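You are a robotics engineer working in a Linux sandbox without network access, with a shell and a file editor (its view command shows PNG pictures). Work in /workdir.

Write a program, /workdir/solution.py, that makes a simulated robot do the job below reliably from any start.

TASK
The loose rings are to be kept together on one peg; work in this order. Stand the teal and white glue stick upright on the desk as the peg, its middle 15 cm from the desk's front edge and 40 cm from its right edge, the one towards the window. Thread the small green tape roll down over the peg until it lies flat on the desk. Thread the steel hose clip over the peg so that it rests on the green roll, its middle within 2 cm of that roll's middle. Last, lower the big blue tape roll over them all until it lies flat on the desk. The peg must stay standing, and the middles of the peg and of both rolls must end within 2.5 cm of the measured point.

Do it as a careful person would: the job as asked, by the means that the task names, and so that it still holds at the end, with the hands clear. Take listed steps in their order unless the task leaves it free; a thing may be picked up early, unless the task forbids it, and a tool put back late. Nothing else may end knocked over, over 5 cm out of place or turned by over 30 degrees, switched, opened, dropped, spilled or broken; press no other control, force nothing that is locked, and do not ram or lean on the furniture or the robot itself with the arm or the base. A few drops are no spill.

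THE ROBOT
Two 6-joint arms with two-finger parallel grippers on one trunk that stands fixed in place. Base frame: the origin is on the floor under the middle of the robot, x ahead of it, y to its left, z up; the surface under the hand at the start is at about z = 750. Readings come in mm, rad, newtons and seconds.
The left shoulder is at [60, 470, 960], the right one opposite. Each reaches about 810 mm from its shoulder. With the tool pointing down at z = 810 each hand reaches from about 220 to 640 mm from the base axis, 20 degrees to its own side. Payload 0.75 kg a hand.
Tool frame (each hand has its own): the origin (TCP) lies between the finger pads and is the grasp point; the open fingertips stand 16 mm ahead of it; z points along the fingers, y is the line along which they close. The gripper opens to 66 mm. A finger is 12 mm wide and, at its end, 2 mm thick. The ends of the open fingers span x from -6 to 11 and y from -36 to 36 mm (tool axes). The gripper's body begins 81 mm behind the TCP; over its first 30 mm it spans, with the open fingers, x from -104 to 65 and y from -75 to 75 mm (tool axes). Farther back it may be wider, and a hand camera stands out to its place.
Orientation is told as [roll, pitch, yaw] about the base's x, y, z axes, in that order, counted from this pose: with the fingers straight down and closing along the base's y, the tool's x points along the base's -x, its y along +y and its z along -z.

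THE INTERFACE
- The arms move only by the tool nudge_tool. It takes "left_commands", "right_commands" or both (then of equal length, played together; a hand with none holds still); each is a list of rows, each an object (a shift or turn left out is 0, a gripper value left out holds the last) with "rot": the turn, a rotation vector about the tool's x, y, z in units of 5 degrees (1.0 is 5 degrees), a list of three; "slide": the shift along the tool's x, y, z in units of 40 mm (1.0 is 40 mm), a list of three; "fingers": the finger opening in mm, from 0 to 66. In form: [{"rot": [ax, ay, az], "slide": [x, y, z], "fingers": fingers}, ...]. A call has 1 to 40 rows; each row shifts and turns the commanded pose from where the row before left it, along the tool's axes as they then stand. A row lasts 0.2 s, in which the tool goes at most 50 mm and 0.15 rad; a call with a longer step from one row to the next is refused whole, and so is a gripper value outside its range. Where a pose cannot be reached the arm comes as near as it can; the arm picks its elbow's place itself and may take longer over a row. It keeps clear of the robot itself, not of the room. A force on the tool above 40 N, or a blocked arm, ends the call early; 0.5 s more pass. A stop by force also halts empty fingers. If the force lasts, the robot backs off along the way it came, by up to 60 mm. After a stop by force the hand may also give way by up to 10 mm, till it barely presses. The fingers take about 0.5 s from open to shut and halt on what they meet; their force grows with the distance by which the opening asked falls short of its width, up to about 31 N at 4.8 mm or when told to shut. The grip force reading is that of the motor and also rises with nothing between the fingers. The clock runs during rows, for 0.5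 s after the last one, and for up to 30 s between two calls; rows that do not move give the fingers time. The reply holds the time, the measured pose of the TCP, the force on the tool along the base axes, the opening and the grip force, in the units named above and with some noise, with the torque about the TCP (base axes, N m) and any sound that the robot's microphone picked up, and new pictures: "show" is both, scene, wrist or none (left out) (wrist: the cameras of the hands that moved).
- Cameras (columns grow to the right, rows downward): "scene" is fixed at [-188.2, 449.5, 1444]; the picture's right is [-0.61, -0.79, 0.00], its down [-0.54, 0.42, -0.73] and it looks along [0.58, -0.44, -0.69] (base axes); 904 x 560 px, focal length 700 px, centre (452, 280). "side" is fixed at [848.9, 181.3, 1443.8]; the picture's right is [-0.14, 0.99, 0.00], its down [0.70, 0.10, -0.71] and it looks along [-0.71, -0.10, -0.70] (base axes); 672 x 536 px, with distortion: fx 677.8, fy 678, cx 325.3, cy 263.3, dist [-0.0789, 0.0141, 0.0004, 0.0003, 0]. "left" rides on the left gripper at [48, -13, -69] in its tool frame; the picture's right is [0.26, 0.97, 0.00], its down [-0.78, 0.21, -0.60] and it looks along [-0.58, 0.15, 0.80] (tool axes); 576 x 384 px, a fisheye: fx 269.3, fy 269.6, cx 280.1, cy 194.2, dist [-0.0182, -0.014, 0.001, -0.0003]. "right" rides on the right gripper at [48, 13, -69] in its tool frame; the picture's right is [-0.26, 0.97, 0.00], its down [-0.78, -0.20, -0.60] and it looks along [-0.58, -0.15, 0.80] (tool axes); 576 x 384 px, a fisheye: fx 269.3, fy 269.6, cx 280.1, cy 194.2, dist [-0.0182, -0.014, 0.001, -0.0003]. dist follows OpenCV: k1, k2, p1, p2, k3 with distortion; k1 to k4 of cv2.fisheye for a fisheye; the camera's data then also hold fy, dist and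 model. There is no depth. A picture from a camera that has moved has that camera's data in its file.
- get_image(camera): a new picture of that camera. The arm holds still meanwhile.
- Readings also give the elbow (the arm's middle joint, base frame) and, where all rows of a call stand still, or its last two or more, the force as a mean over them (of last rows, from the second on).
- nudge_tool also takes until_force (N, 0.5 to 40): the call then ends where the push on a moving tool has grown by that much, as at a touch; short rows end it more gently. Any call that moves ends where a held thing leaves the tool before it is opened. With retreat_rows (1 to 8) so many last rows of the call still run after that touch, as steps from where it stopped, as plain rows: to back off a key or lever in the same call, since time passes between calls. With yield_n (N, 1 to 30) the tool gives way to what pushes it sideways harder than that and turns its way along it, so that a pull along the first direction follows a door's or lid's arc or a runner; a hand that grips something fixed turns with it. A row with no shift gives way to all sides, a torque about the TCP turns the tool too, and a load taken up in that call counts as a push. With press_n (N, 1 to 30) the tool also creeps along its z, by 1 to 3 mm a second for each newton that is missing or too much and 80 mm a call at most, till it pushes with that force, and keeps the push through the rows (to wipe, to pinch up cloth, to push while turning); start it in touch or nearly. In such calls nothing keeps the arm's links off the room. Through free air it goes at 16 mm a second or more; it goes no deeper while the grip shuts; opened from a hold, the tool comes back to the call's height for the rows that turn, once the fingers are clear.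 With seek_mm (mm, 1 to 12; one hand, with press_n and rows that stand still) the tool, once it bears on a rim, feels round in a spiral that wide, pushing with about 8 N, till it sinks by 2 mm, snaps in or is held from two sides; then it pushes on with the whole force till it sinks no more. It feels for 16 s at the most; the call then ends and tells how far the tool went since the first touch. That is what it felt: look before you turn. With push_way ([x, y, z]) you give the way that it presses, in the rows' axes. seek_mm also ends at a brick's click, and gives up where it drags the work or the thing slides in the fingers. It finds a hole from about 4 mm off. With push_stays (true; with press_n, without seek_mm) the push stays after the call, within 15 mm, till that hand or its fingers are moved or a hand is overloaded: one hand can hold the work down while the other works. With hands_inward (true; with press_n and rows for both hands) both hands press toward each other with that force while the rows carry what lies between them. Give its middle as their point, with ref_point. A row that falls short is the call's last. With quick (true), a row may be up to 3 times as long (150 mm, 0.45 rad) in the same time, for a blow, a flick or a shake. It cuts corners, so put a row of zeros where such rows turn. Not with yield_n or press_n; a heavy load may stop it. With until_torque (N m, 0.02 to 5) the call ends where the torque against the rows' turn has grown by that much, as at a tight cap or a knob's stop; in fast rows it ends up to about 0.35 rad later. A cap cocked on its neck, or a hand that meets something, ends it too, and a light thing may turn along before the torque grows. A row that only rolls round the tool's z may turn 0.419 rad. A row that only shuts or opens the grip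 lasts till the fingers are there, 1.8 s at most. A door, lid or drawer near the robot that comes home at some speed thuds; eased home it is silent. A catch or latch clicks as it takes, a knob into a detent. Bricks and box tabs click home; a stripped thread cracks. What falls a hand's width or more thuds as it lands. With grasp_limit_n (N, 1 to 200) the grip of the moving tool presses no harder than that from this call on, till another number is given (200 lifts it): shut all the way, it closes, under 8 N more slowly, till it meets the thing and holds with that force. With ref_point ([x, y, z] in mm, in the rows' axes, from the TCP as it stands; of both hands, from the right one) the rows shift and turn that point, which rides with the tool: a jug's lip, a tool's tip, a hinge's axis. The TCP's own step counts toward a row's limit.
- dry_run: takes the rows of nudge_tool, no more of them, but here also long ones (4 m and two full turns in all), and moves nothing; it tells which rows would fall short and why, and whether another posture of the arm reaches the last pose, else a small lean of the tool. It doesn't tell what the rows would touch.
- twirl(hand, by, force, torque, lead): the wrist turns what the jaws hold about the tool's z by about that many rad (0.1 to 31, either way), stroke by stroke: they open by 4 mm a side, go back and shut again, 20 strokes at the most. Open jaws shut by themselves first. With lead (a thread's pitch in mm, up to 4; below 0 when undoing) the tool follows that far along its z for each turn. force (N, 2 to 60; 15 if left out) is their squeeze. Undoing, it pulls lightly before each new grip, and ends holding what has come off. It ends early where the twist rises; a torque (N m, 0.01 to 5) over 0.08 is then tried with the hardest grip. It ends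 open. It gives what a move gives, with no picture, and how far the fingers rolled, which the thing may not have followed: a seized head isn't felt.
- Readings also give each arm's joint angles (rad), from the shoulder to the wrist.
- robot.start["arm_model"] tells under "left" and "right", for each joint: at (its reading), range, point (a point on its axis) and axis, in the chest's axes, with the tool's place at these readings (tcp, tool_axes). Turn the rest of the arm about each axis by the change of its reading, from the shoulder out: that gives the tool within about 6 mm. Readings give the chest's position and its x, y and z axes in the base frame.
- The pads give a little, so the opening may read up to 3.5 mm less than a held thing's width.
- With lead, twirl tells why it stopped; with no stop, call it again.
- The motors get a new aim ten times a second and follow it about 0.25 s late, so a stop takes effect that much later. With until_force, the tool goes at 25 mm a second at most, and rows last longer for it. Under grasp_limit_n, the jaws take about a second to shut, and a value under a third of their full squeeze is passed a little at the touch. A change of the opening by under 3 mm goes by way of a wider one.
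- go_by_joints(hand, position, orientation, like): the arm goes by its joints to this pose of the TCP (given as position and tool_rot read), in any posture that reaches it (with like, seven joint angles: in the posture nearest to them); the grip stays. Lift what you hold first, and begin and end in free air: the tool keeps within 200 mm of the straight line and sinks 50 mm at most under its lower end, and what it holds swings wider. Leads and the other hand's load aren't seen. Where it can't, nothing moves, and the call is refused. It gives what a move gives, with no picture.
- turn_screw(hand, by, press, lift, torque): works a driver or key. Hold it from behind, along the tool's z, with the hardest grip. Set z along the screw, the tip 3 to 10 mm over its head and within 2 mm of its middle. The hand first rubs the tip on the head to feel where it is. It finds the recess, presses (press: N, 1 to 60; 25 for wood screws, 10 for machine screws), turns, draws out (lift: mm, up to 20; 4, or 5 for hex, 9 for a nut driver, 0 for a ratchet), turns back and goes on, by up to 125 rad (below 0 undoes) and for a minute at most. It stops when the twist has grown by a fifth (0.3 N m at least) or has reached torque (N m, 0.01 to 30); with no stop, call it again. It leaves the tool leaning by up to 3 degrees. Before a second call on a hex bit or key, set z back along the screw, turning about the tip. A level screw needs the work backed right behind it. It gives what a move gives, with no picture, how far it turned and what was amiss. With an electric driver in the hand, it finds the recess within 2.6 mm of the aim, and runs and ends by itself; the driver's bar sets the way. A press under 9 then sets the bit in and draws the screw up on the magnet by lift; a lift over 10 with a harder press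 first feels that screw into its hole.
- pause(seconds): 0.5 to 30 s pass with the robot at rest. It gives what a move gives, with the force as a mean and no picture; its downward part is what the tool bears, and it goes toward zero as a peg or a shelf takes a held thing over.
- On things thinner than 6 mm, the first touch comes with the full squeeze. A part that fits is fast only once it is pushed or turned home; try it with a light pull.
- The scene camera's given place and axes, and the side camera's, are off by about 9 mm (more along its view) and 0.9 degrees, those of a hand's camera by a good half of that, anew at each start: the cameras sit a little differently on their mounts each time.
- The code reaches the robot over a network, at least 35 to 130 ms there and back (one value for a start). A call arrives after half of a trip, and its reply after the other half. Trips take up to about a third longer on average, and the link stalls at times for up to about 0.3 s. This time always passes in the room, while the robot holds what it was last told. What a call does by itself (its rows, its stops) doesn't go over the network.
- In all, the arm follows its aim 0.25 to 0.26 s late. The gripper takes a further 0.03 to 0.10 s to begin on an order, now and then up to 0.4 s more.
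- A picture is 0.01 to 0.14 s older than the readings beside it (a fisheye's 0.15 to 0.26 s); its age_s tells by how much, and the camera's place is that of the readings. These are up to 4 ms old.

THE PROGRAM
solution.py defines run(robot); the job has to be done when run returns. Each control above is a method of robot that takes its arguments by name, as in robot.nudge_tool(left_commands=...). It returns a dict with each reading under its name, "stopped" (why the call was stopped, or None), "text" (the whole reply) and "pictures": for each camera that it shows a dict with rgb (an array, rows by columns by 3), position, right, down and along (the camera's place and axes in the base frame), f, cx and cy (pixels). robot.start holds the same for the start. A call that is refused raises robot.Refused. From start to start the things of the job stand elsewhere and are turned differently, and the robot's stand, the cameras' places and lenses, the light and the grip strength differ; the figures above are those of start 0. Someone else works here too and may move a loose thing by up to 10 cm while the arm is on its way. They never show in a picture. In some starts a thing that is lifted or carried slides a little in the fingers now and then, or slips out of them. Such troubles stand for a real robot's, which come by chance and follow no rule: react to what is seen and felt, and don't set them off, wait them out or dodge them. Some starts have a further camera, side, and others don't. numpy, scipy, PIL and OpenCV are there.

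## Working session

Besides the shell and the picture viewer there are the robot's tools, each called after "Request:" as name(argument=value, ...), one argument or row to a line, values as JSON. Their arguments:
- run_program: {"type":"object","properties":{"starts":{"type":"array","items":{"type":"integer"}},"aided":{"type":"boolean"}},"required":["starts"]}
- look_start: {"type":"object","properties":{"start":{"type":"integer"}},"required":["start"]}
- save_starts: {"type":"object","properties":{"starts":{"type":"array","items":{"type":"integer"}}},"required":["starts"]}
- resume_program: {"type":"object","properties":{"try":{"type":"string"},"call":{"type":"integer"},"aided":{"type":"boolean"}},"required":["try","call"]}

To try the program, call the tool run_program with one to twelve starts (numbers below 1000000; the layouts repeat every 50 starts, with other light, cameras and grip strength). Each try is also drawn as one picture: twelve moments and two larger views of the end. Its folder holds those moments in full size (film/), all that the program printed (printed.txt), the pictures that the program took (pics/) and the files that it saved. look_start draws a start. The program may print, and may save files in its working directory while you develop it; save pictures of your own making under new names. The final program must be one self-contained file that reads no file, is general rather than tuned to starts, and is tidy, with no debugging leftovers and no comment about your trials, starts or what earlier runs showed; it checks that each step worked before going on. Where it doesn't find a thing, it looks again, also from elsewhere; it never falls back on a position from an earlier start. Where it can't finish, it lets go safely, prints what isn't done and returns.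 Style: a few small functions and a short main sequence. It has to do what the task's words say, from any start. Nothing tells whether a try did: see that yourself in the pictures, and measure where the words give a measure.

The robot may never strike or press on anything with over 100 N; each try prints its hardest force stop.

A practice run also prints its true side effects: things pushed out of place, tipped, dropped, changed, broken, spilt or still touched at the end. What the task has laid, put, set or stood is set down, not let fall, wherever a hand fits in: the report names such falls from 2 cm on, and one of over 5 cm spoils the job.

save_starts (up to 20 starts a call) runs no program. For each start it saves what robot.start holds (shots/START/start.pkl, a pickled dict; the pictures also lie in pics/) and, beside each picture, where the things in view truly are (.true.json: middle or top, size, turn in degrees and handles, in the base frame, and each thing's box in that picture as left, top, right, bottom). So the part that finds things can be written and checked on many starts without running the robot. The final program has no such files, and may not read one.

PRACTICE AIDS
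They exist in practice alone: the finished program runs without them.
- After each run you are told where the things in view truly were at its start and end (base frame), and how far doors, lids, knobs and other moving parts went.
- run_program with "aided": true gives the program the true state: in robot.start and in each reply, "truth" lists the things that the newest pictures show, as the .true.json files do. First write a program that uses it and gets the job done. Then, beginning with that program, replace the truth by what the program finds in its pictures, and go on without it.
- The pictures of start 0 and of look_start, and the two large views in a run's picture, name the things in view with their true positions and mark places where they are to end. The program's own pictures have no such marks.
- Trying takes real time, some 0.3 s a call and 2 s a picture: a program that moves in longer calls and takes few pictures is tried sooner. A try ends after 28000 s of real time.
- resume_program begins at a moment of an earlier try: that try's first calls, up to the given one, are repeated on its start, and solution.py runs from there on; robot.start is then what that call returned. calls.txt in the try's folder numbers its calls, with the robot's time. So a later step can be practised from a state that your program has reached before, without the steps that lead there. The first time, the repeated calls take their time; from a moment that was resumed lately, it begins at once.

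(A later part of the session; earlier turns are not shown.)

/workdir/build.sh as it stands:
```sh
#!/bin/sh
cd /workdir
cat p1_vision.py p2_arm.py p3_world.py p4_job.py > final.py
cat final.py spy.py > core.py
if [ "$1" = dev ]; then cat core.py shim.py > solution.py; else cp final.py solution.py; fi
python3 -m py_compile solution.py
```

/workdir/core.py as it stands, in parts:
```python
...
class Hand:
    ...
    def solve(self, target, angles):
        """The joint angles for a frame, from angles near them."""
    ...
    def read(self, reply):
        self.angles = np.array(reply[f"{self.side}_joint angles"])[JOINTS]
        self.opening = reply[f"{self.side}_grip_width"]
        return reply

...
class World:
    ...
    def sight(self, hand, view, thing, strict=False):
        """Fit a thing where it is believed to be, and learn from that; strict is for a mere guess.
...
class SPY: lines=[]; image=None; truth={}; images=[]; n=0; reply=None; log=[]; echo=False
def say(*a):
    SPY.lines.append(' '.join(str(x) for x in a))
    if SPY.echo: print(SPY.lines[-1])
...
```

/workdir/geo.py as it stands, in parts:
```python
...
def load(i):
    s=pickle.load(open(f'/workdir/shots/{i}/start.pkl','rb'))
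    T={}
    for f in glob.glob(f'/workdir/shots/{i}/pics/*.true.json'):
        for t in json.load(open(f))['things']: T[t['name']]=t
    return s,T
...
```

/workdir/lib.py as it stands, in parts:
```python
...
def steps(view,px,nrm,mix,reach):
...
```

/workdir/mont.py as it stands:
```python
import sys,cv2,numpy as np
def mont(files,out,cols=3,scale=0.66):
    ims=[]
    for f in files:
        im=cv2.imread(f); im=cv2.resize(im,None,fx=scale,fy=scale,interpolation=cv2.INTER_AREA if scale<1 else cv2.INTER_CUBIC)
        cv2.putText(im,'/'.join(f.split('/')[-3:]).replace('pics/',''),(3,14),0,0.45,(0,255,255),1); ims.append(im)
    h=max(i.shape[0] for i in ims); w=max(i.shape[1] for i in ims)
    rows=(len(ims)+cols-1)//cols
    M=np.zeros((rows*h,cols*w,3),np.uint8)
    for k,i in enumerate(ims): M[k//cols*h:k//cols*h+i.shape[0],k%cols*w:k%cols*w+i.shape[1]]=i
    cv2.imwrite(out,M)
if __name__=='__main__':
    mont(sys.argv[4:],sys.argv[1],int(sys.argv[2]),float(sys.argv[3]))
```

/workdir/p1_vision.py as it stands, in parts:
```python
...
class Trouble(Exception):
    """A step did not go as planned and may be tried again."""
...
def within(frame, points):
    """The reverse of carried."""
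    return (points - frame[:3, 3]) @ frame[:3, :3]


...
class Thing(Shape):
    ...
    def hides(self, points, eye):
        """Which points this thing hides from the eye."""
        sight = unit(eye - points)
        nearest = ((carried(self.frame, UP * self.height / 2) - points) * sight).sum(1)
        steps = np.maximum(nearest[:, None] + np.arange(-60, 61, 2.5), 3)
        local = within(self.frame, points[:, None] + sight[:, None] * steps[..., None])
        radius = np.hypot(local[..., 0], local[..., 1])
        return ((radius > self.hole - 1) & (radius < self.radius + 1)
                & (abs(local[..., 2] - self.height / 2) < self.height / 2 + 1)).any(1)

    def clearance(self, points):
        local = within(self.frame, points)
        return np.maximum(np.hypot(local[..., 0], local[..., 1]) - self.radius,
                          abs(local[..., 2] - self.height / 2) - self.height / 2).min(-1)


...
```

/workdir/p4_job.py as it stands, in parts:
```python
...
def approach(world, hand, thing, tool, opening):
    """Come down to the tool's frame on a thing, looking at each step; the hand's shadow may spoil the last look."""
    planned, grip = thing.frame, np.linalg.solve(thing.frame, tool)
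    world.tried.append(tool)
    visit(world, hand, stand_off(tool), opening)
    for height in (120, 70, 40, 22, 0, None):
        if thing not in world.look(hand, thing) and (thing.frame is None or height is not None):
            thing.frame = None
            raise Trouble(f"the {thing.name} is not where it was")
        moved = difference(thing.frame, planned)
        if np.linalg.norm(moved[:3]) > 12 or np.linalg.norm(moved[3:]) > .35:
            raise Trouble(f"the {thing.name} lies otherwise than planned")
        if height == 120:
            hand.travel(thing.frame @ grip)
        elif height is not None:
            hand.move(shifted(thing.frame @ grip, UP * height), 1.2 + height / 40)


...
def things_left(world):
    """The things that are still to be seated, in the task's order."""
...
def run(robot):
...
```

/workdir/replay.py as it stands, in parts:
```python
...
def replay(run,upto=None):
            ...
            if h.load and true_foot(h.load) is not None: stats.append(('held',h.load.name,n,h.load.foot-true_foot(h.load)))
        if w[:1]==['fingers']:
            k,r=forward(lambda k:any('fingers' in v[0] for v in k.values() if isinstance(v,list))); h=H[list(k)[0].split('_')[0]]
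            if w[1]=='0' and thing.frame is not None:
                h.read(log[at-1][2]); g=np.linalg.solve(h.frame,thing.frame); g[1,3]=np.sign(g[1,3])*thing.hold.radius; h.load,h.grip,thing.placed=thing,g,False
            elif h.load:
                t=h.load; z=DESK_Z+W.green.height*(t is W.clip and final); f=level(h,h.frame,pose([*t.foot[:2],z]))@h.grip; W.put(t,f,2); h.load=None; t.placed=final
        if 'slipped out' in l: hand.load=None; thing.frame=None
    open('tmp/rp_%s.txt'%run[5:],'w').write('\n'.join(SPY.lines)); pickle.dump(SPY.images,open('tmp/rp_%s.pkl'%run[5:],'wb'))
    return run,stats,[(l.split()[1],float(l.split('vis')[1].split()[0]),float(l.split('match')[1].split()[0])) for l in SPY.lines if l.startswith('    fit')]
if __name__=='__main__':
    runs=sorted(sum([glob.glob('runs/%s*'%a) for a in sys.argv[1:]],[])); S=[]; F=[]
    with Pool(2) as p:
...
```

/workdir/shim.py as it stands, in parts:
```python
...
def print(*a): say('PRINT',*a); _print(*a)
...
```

```bash
cd /workdir && python3 - <<'EOF'
import numpy as np
R={95:((385,350),(403,-117),(404,-120),(399,-119),(405,-117)),99:((385,400),(405,-66),(406,-68),(402,-69),(405,-66)),101:((385,350),(402,-117),(402,-119),(400,-124),(403,-115)),107:((435,400),(452,-65),(454,-65),(451,-69),(452,-63)),113:((385,400),(404,-67),(405,-63),(402,-67),(404,-66)),124:((435,400),(452,-71),(452,-67),(455,-66),(454,-70)),132:((435,400),(452,-68),(452,-68),(448,-68),(453,-64)),138:((385,400),(402,-66),(400,-63),(397,-66),(404,-64)),141:((385,450),(401,-18),(399,-14),(403,-15),(400,-17)),146:((385,350),(404,-119),(406,-121),(400,-122),(407,-118))}
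for s,v in R.items():
    st,p,g,c,b=map(np.array,v); goal=st+[15,-470]; n=np.linalg.norm
    print(s,'peg %.1f green %.1f blue %.1f | clip-green %.1f'%(n(p-goal),n(g-goal),n(b-goal),n(c-g)))
EOF
cat runs/040_start138/printed.txt; ls runs/040_start138/pics/*.png | sed 's/.*\///; s/.png//; s/_right/r/; s/_left/l/' | tr '\n' ' '; grep -v "nudge_tool$" runs/040_start138/calls.txt | head
```

```text
95 peg 4.2 green 4.0 blue 5.8 | clip-green 5.1
99 peg 6.4 green 6.3 blue 6.4 | clip-green 4.1
101 peg 3.6 green 2.2 blue 5.8 | clip-green 5.4
107 peg 5.4 green 6.4 blue 7.3 | clip-green 5.0
113 peg 5.0 green 8.6 blue 5.7 | clip-green 5.0
124 peg 2.2 green 3.6 blue 4.0 | clip-green 3.2
132 peg 2.8 green 2.8 blue 6.7 | clip-green 4.0
138 peg 4.5 green 7.0 blue 7.2 | clip-green 4.2
141 peg 2.2 green 6.1 blue 3.0 | clip-green 4.1
146 peg 4.1 green 6.1 blue 7.3 | clip-green 6.1
Trying again: the glue stick has left its place.
Trying again: the hose clip slipped out of the fingers.
The peg stands with all three rings on it.
000l 000r 000_scene 000_side 004r 006r 009r 012r 016l 019l 021l 024l 028l 030l 033l 035l 039l 042l 045l 049l 051l 055l 057l 061l 065r 069r 071r 075r 077r 080r 082r 087r 089r 093r 095r 097r 100r 102r 105r 109r 111r 114r 116r 118r 122r 124r 128r 131r 135r 137r 140r 144r 147r 149r 151r 155r 158r 160r 163r 165r 168r 172r 175r 178r 181r 184r 188r 192r 196r 199r 201r 204r 207r 211r 215l 218l 221l 224l 226l 229l 233r 236r 239r 241r 243r 247r 249r 252r 254r 257r 259r 262r 265r 268r 270r 272r 276r 278r 281r 284r 287r 289r 291r 293r 296r 300r 302r 304r 307r 311r 313r 316r 318r 322r 325r 327r 330r 332r 334r 338r 340r 347l 352r 356r 359r 361r 363r 365r 367r 369r 371r 375r 380r 382r 384r 386r 388r 390r 392r 396r 400l 403l 406l 408l 411l 415l 417l 421l 426l 431l 436l 439l 441l 444l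 446l 449l 452l 456r 459r 463r 465r 467r 469r 472r 475r 477r 482r 485r 488r 491r 494r 496r 498r 502r 
```

View /workdir/runs/040_start138/film.png

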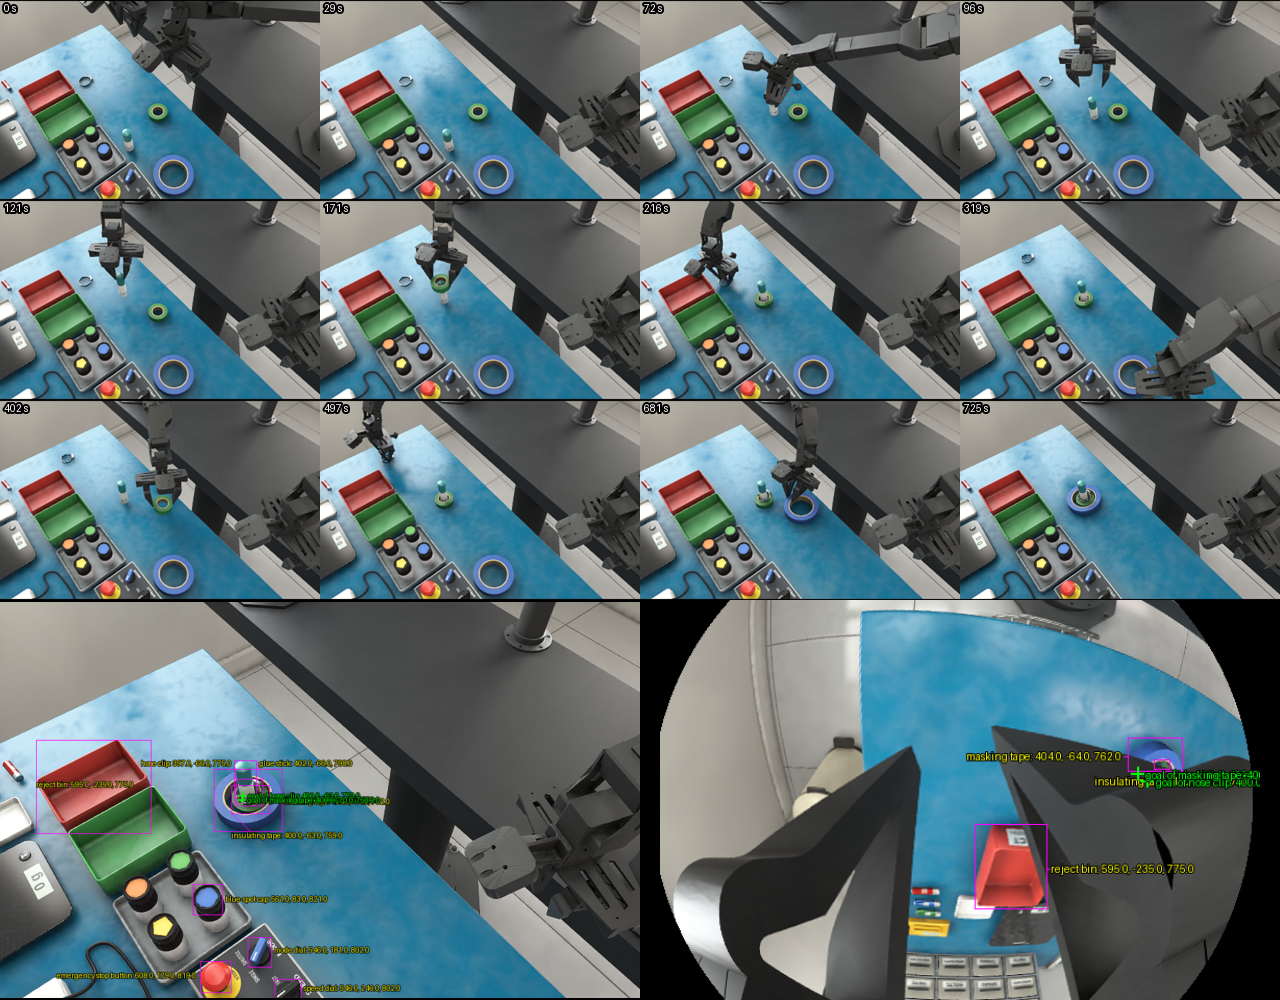

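```bash
cd /workdir && P=runs/040_start138/pics && python3 mont.py tmp/c.png 4 0.7 $P/168_right.png $P/172_right.png $P/175_right.png $P/178_right.png $P/181_right.png $P/184_right.png $P/188_right.png $P/192_right.png $P/211_right.png $P/233_right.png $P/236_right.png $P/239_right.png && ls -la tmp/c.png && python3 - <<'EOF'
import json
for n in (168,172,175,178,181,184,188,192,211,233,236,239):
    j=json.load(open('/workdir/runs/040_start138/pics/%d_right.json'%n)); print(n,[round(x) for x in j['position']],end='; ')
EOF
```

```text
-rw-r--r-- 1 agent agent 1758477 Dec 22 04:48 tmp/c.png
168 [416, -229, 859]; 172 [418, -229, 838]; 175 [417, -229, 838]; 178 [364, -105, 970]; 181 [410, -359, 967]; 184 [410, -357, 939]; 188 [410, -356, 923]; 192 [411, -357, 896]; 211 [395, -352, 968]; 233 [308, -133, 947]; 236 [349, -108, 949]; 239 [347, -108, 894]; 
```

View /workdir/tmp/c.png

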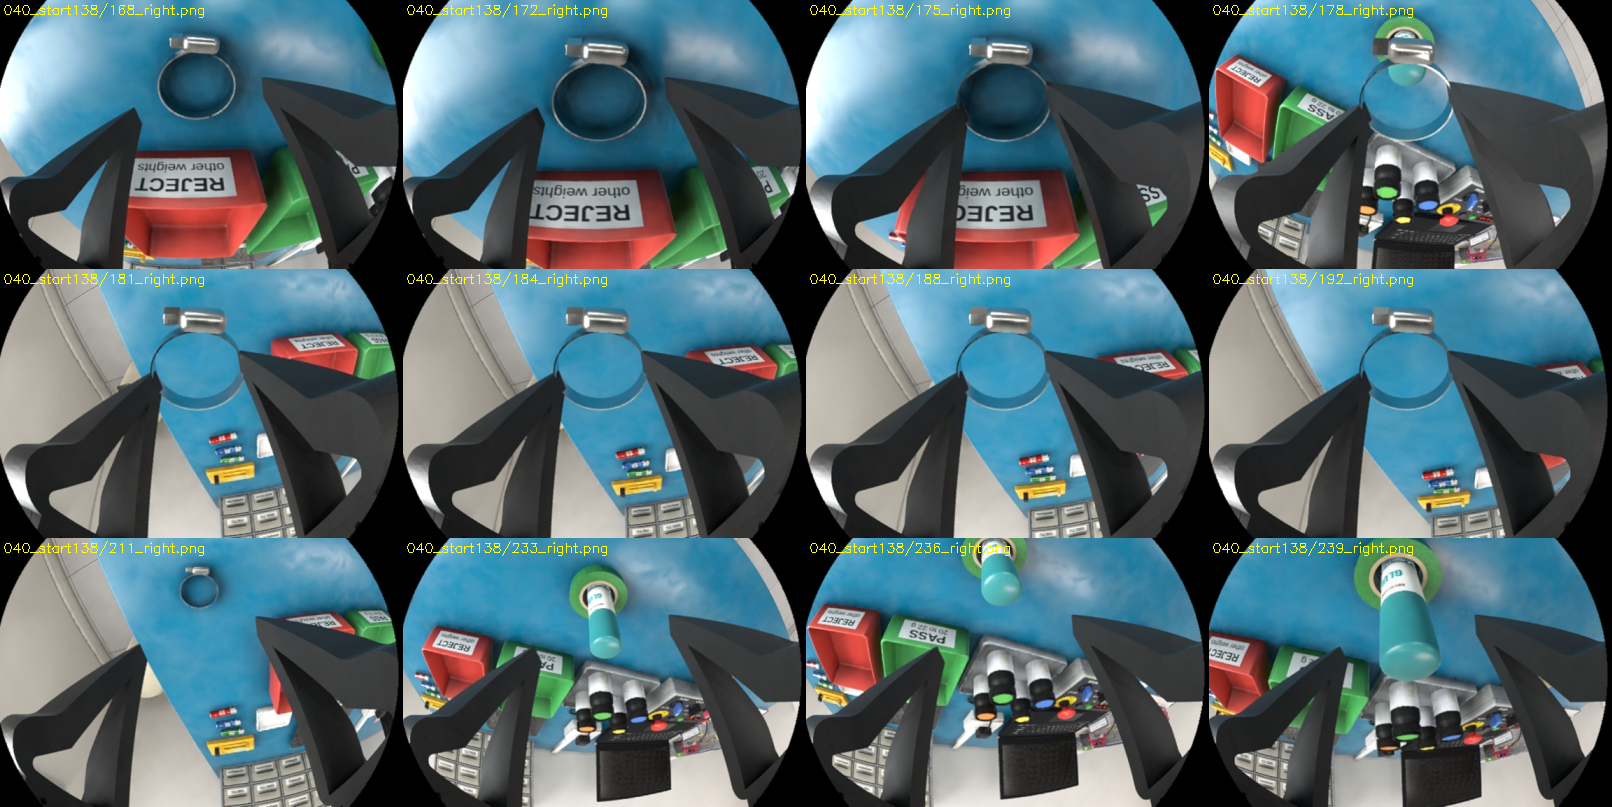

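```bash
cd /workdir && export OMP_NUM_THREADS=1 && cat > t_hide.py <<'EOF'
"""Peg's match share while the clip is held, from replayed runs."""
import sys,glob,re
from replay import *
def one(run):
    replay(run); L=open('tmp/rp_%s.txt'%run[5:]).read().split('\nlook '); out=[]
    for blk in L:
        f=[l for l in blk.split('\n') if l.startswith('    fit')]
        if f and f[0].split()[1]=='hose':
            out+=[(float(l.split('match')[1].split()[0]),float(l.split('vis')[1].split()[0]),run[5:]) for l in f if l.split()[1]=='glue' and float(l.split('vis')[1].split()[0])>.3][:1]
    return out
if __name__=='__main__':
    runs=sorted(sum([glob.glob('runs/%s*'%a) for a in sys.argv[1:]],[]))
    with Pool(2) as p: A=sorted(sum(p.map(one,runs),[]))
    print(len(A),np.histogram([a[0] for a in A],[0,.4,.5,.6,.7,.8,.9,1.01])[0],A[:8])
EOF
echo before; timeout 280 python3 t_hide.py 026 037
python3 - <<'EOF'
def rep(a,b):
    global s
    assert s.count(a)==1,a
    s=s.replace(a,b)
s=open('p1_vision.py').read()
rep('''        local = within(self.frame, points[:, None] + sight[:, None] * steps[..., None])
        radius = np.hypot(local[..., 0], local[..., 1])
        return ((radius > self.hole - 1) & (radius < self.radius + 1)
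                & (abs(local[..., 2] - self.height / 2) < self.height / 2 + 1)).any(1)
''','''        return self.fills(within(self.frame, points[:, None] + sight[:, None] * steps[..., None])).any(1)

    def fills(self, local):
        radius = np.hypot(local[..., 0], local[..., 1])
        return ((radius > self.hole - 1) & (radius < self.radius + 1)
                & (abs(local[..., 2] - self.height / 2) < self.height / 2 + 1))
''')
rep('''    def clearance(self, points):
        return np.minimum(super()''','''    def fills(self, local):
        return super().fills(local) | (abs(local - [25, 0, 6]) < [5, 16, 6]).all(-1)

    def clearance(self, points):
        return np.minimum(super()''')
open('p1_vision.py','w').write(s)
s=open('p4_job.py').read()
rep('''    planned, grip = thing.frame, np.linalg.solve(thing.frame, tool)
''','''    planned, grip, to_do = thing.frame, np.linalg.solve(thing.frame, tool), things_left(world)
''')
rep('''            raise Trouble(f"the {thing.name} lies otherwise than planned")
''','''            raise Trouble(f"the {thing.name} lies otherwise than planned")
        if things_left(world) != to_do:
            raise Trouble("the stack looks different from close by")
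''')
open('p4_job.py','w').write(s)
EOF
./build.sh; echo after; timeout 280 python3 t_hide.py 026 037
```

```text
before
86 [ 0  3  4  4 14 37 24] [(0.4, 0.69, '026_start50'), (0.49, 0.73, '026_start67'), (0.49, 0.76, '037_start45'), (0.5, 0.69, '037_start45'), (0.51, 0.73, '026_start50'), (0.51, 0.81, '026_start67'), (0.58, 0.64, '026_start38'), (0.62, 0.62, '026_start67')]
after
78 [ 0  0  0  0  7 36 35] [(0.74, 0.35, '026_start67'), (0.75, 0.68, '037_start49'), (0.77, 0.62, '026_start38'), (0.78, 0.78, '026_start39'), (0.78, 0.78, '026_start39'), (0.78, 0.84, '026_start75'), (0.79, 0.82, '026_start75'), (0.8, 0.68, '037_start49')]
```

```bash
cd /workdir && ./build.sh && cp solution.py old/final_041.py && for p in p1_vision p2_arm p3_world p4_job; do cp $p.py old/${p}_041.py; done && diff old/final_040.py solution.py | grep -c '^[<>]'; awk 'length>120' solution.py; grep -c "SPY\|say(\|open(" solution.py
```

```text
13
0
```

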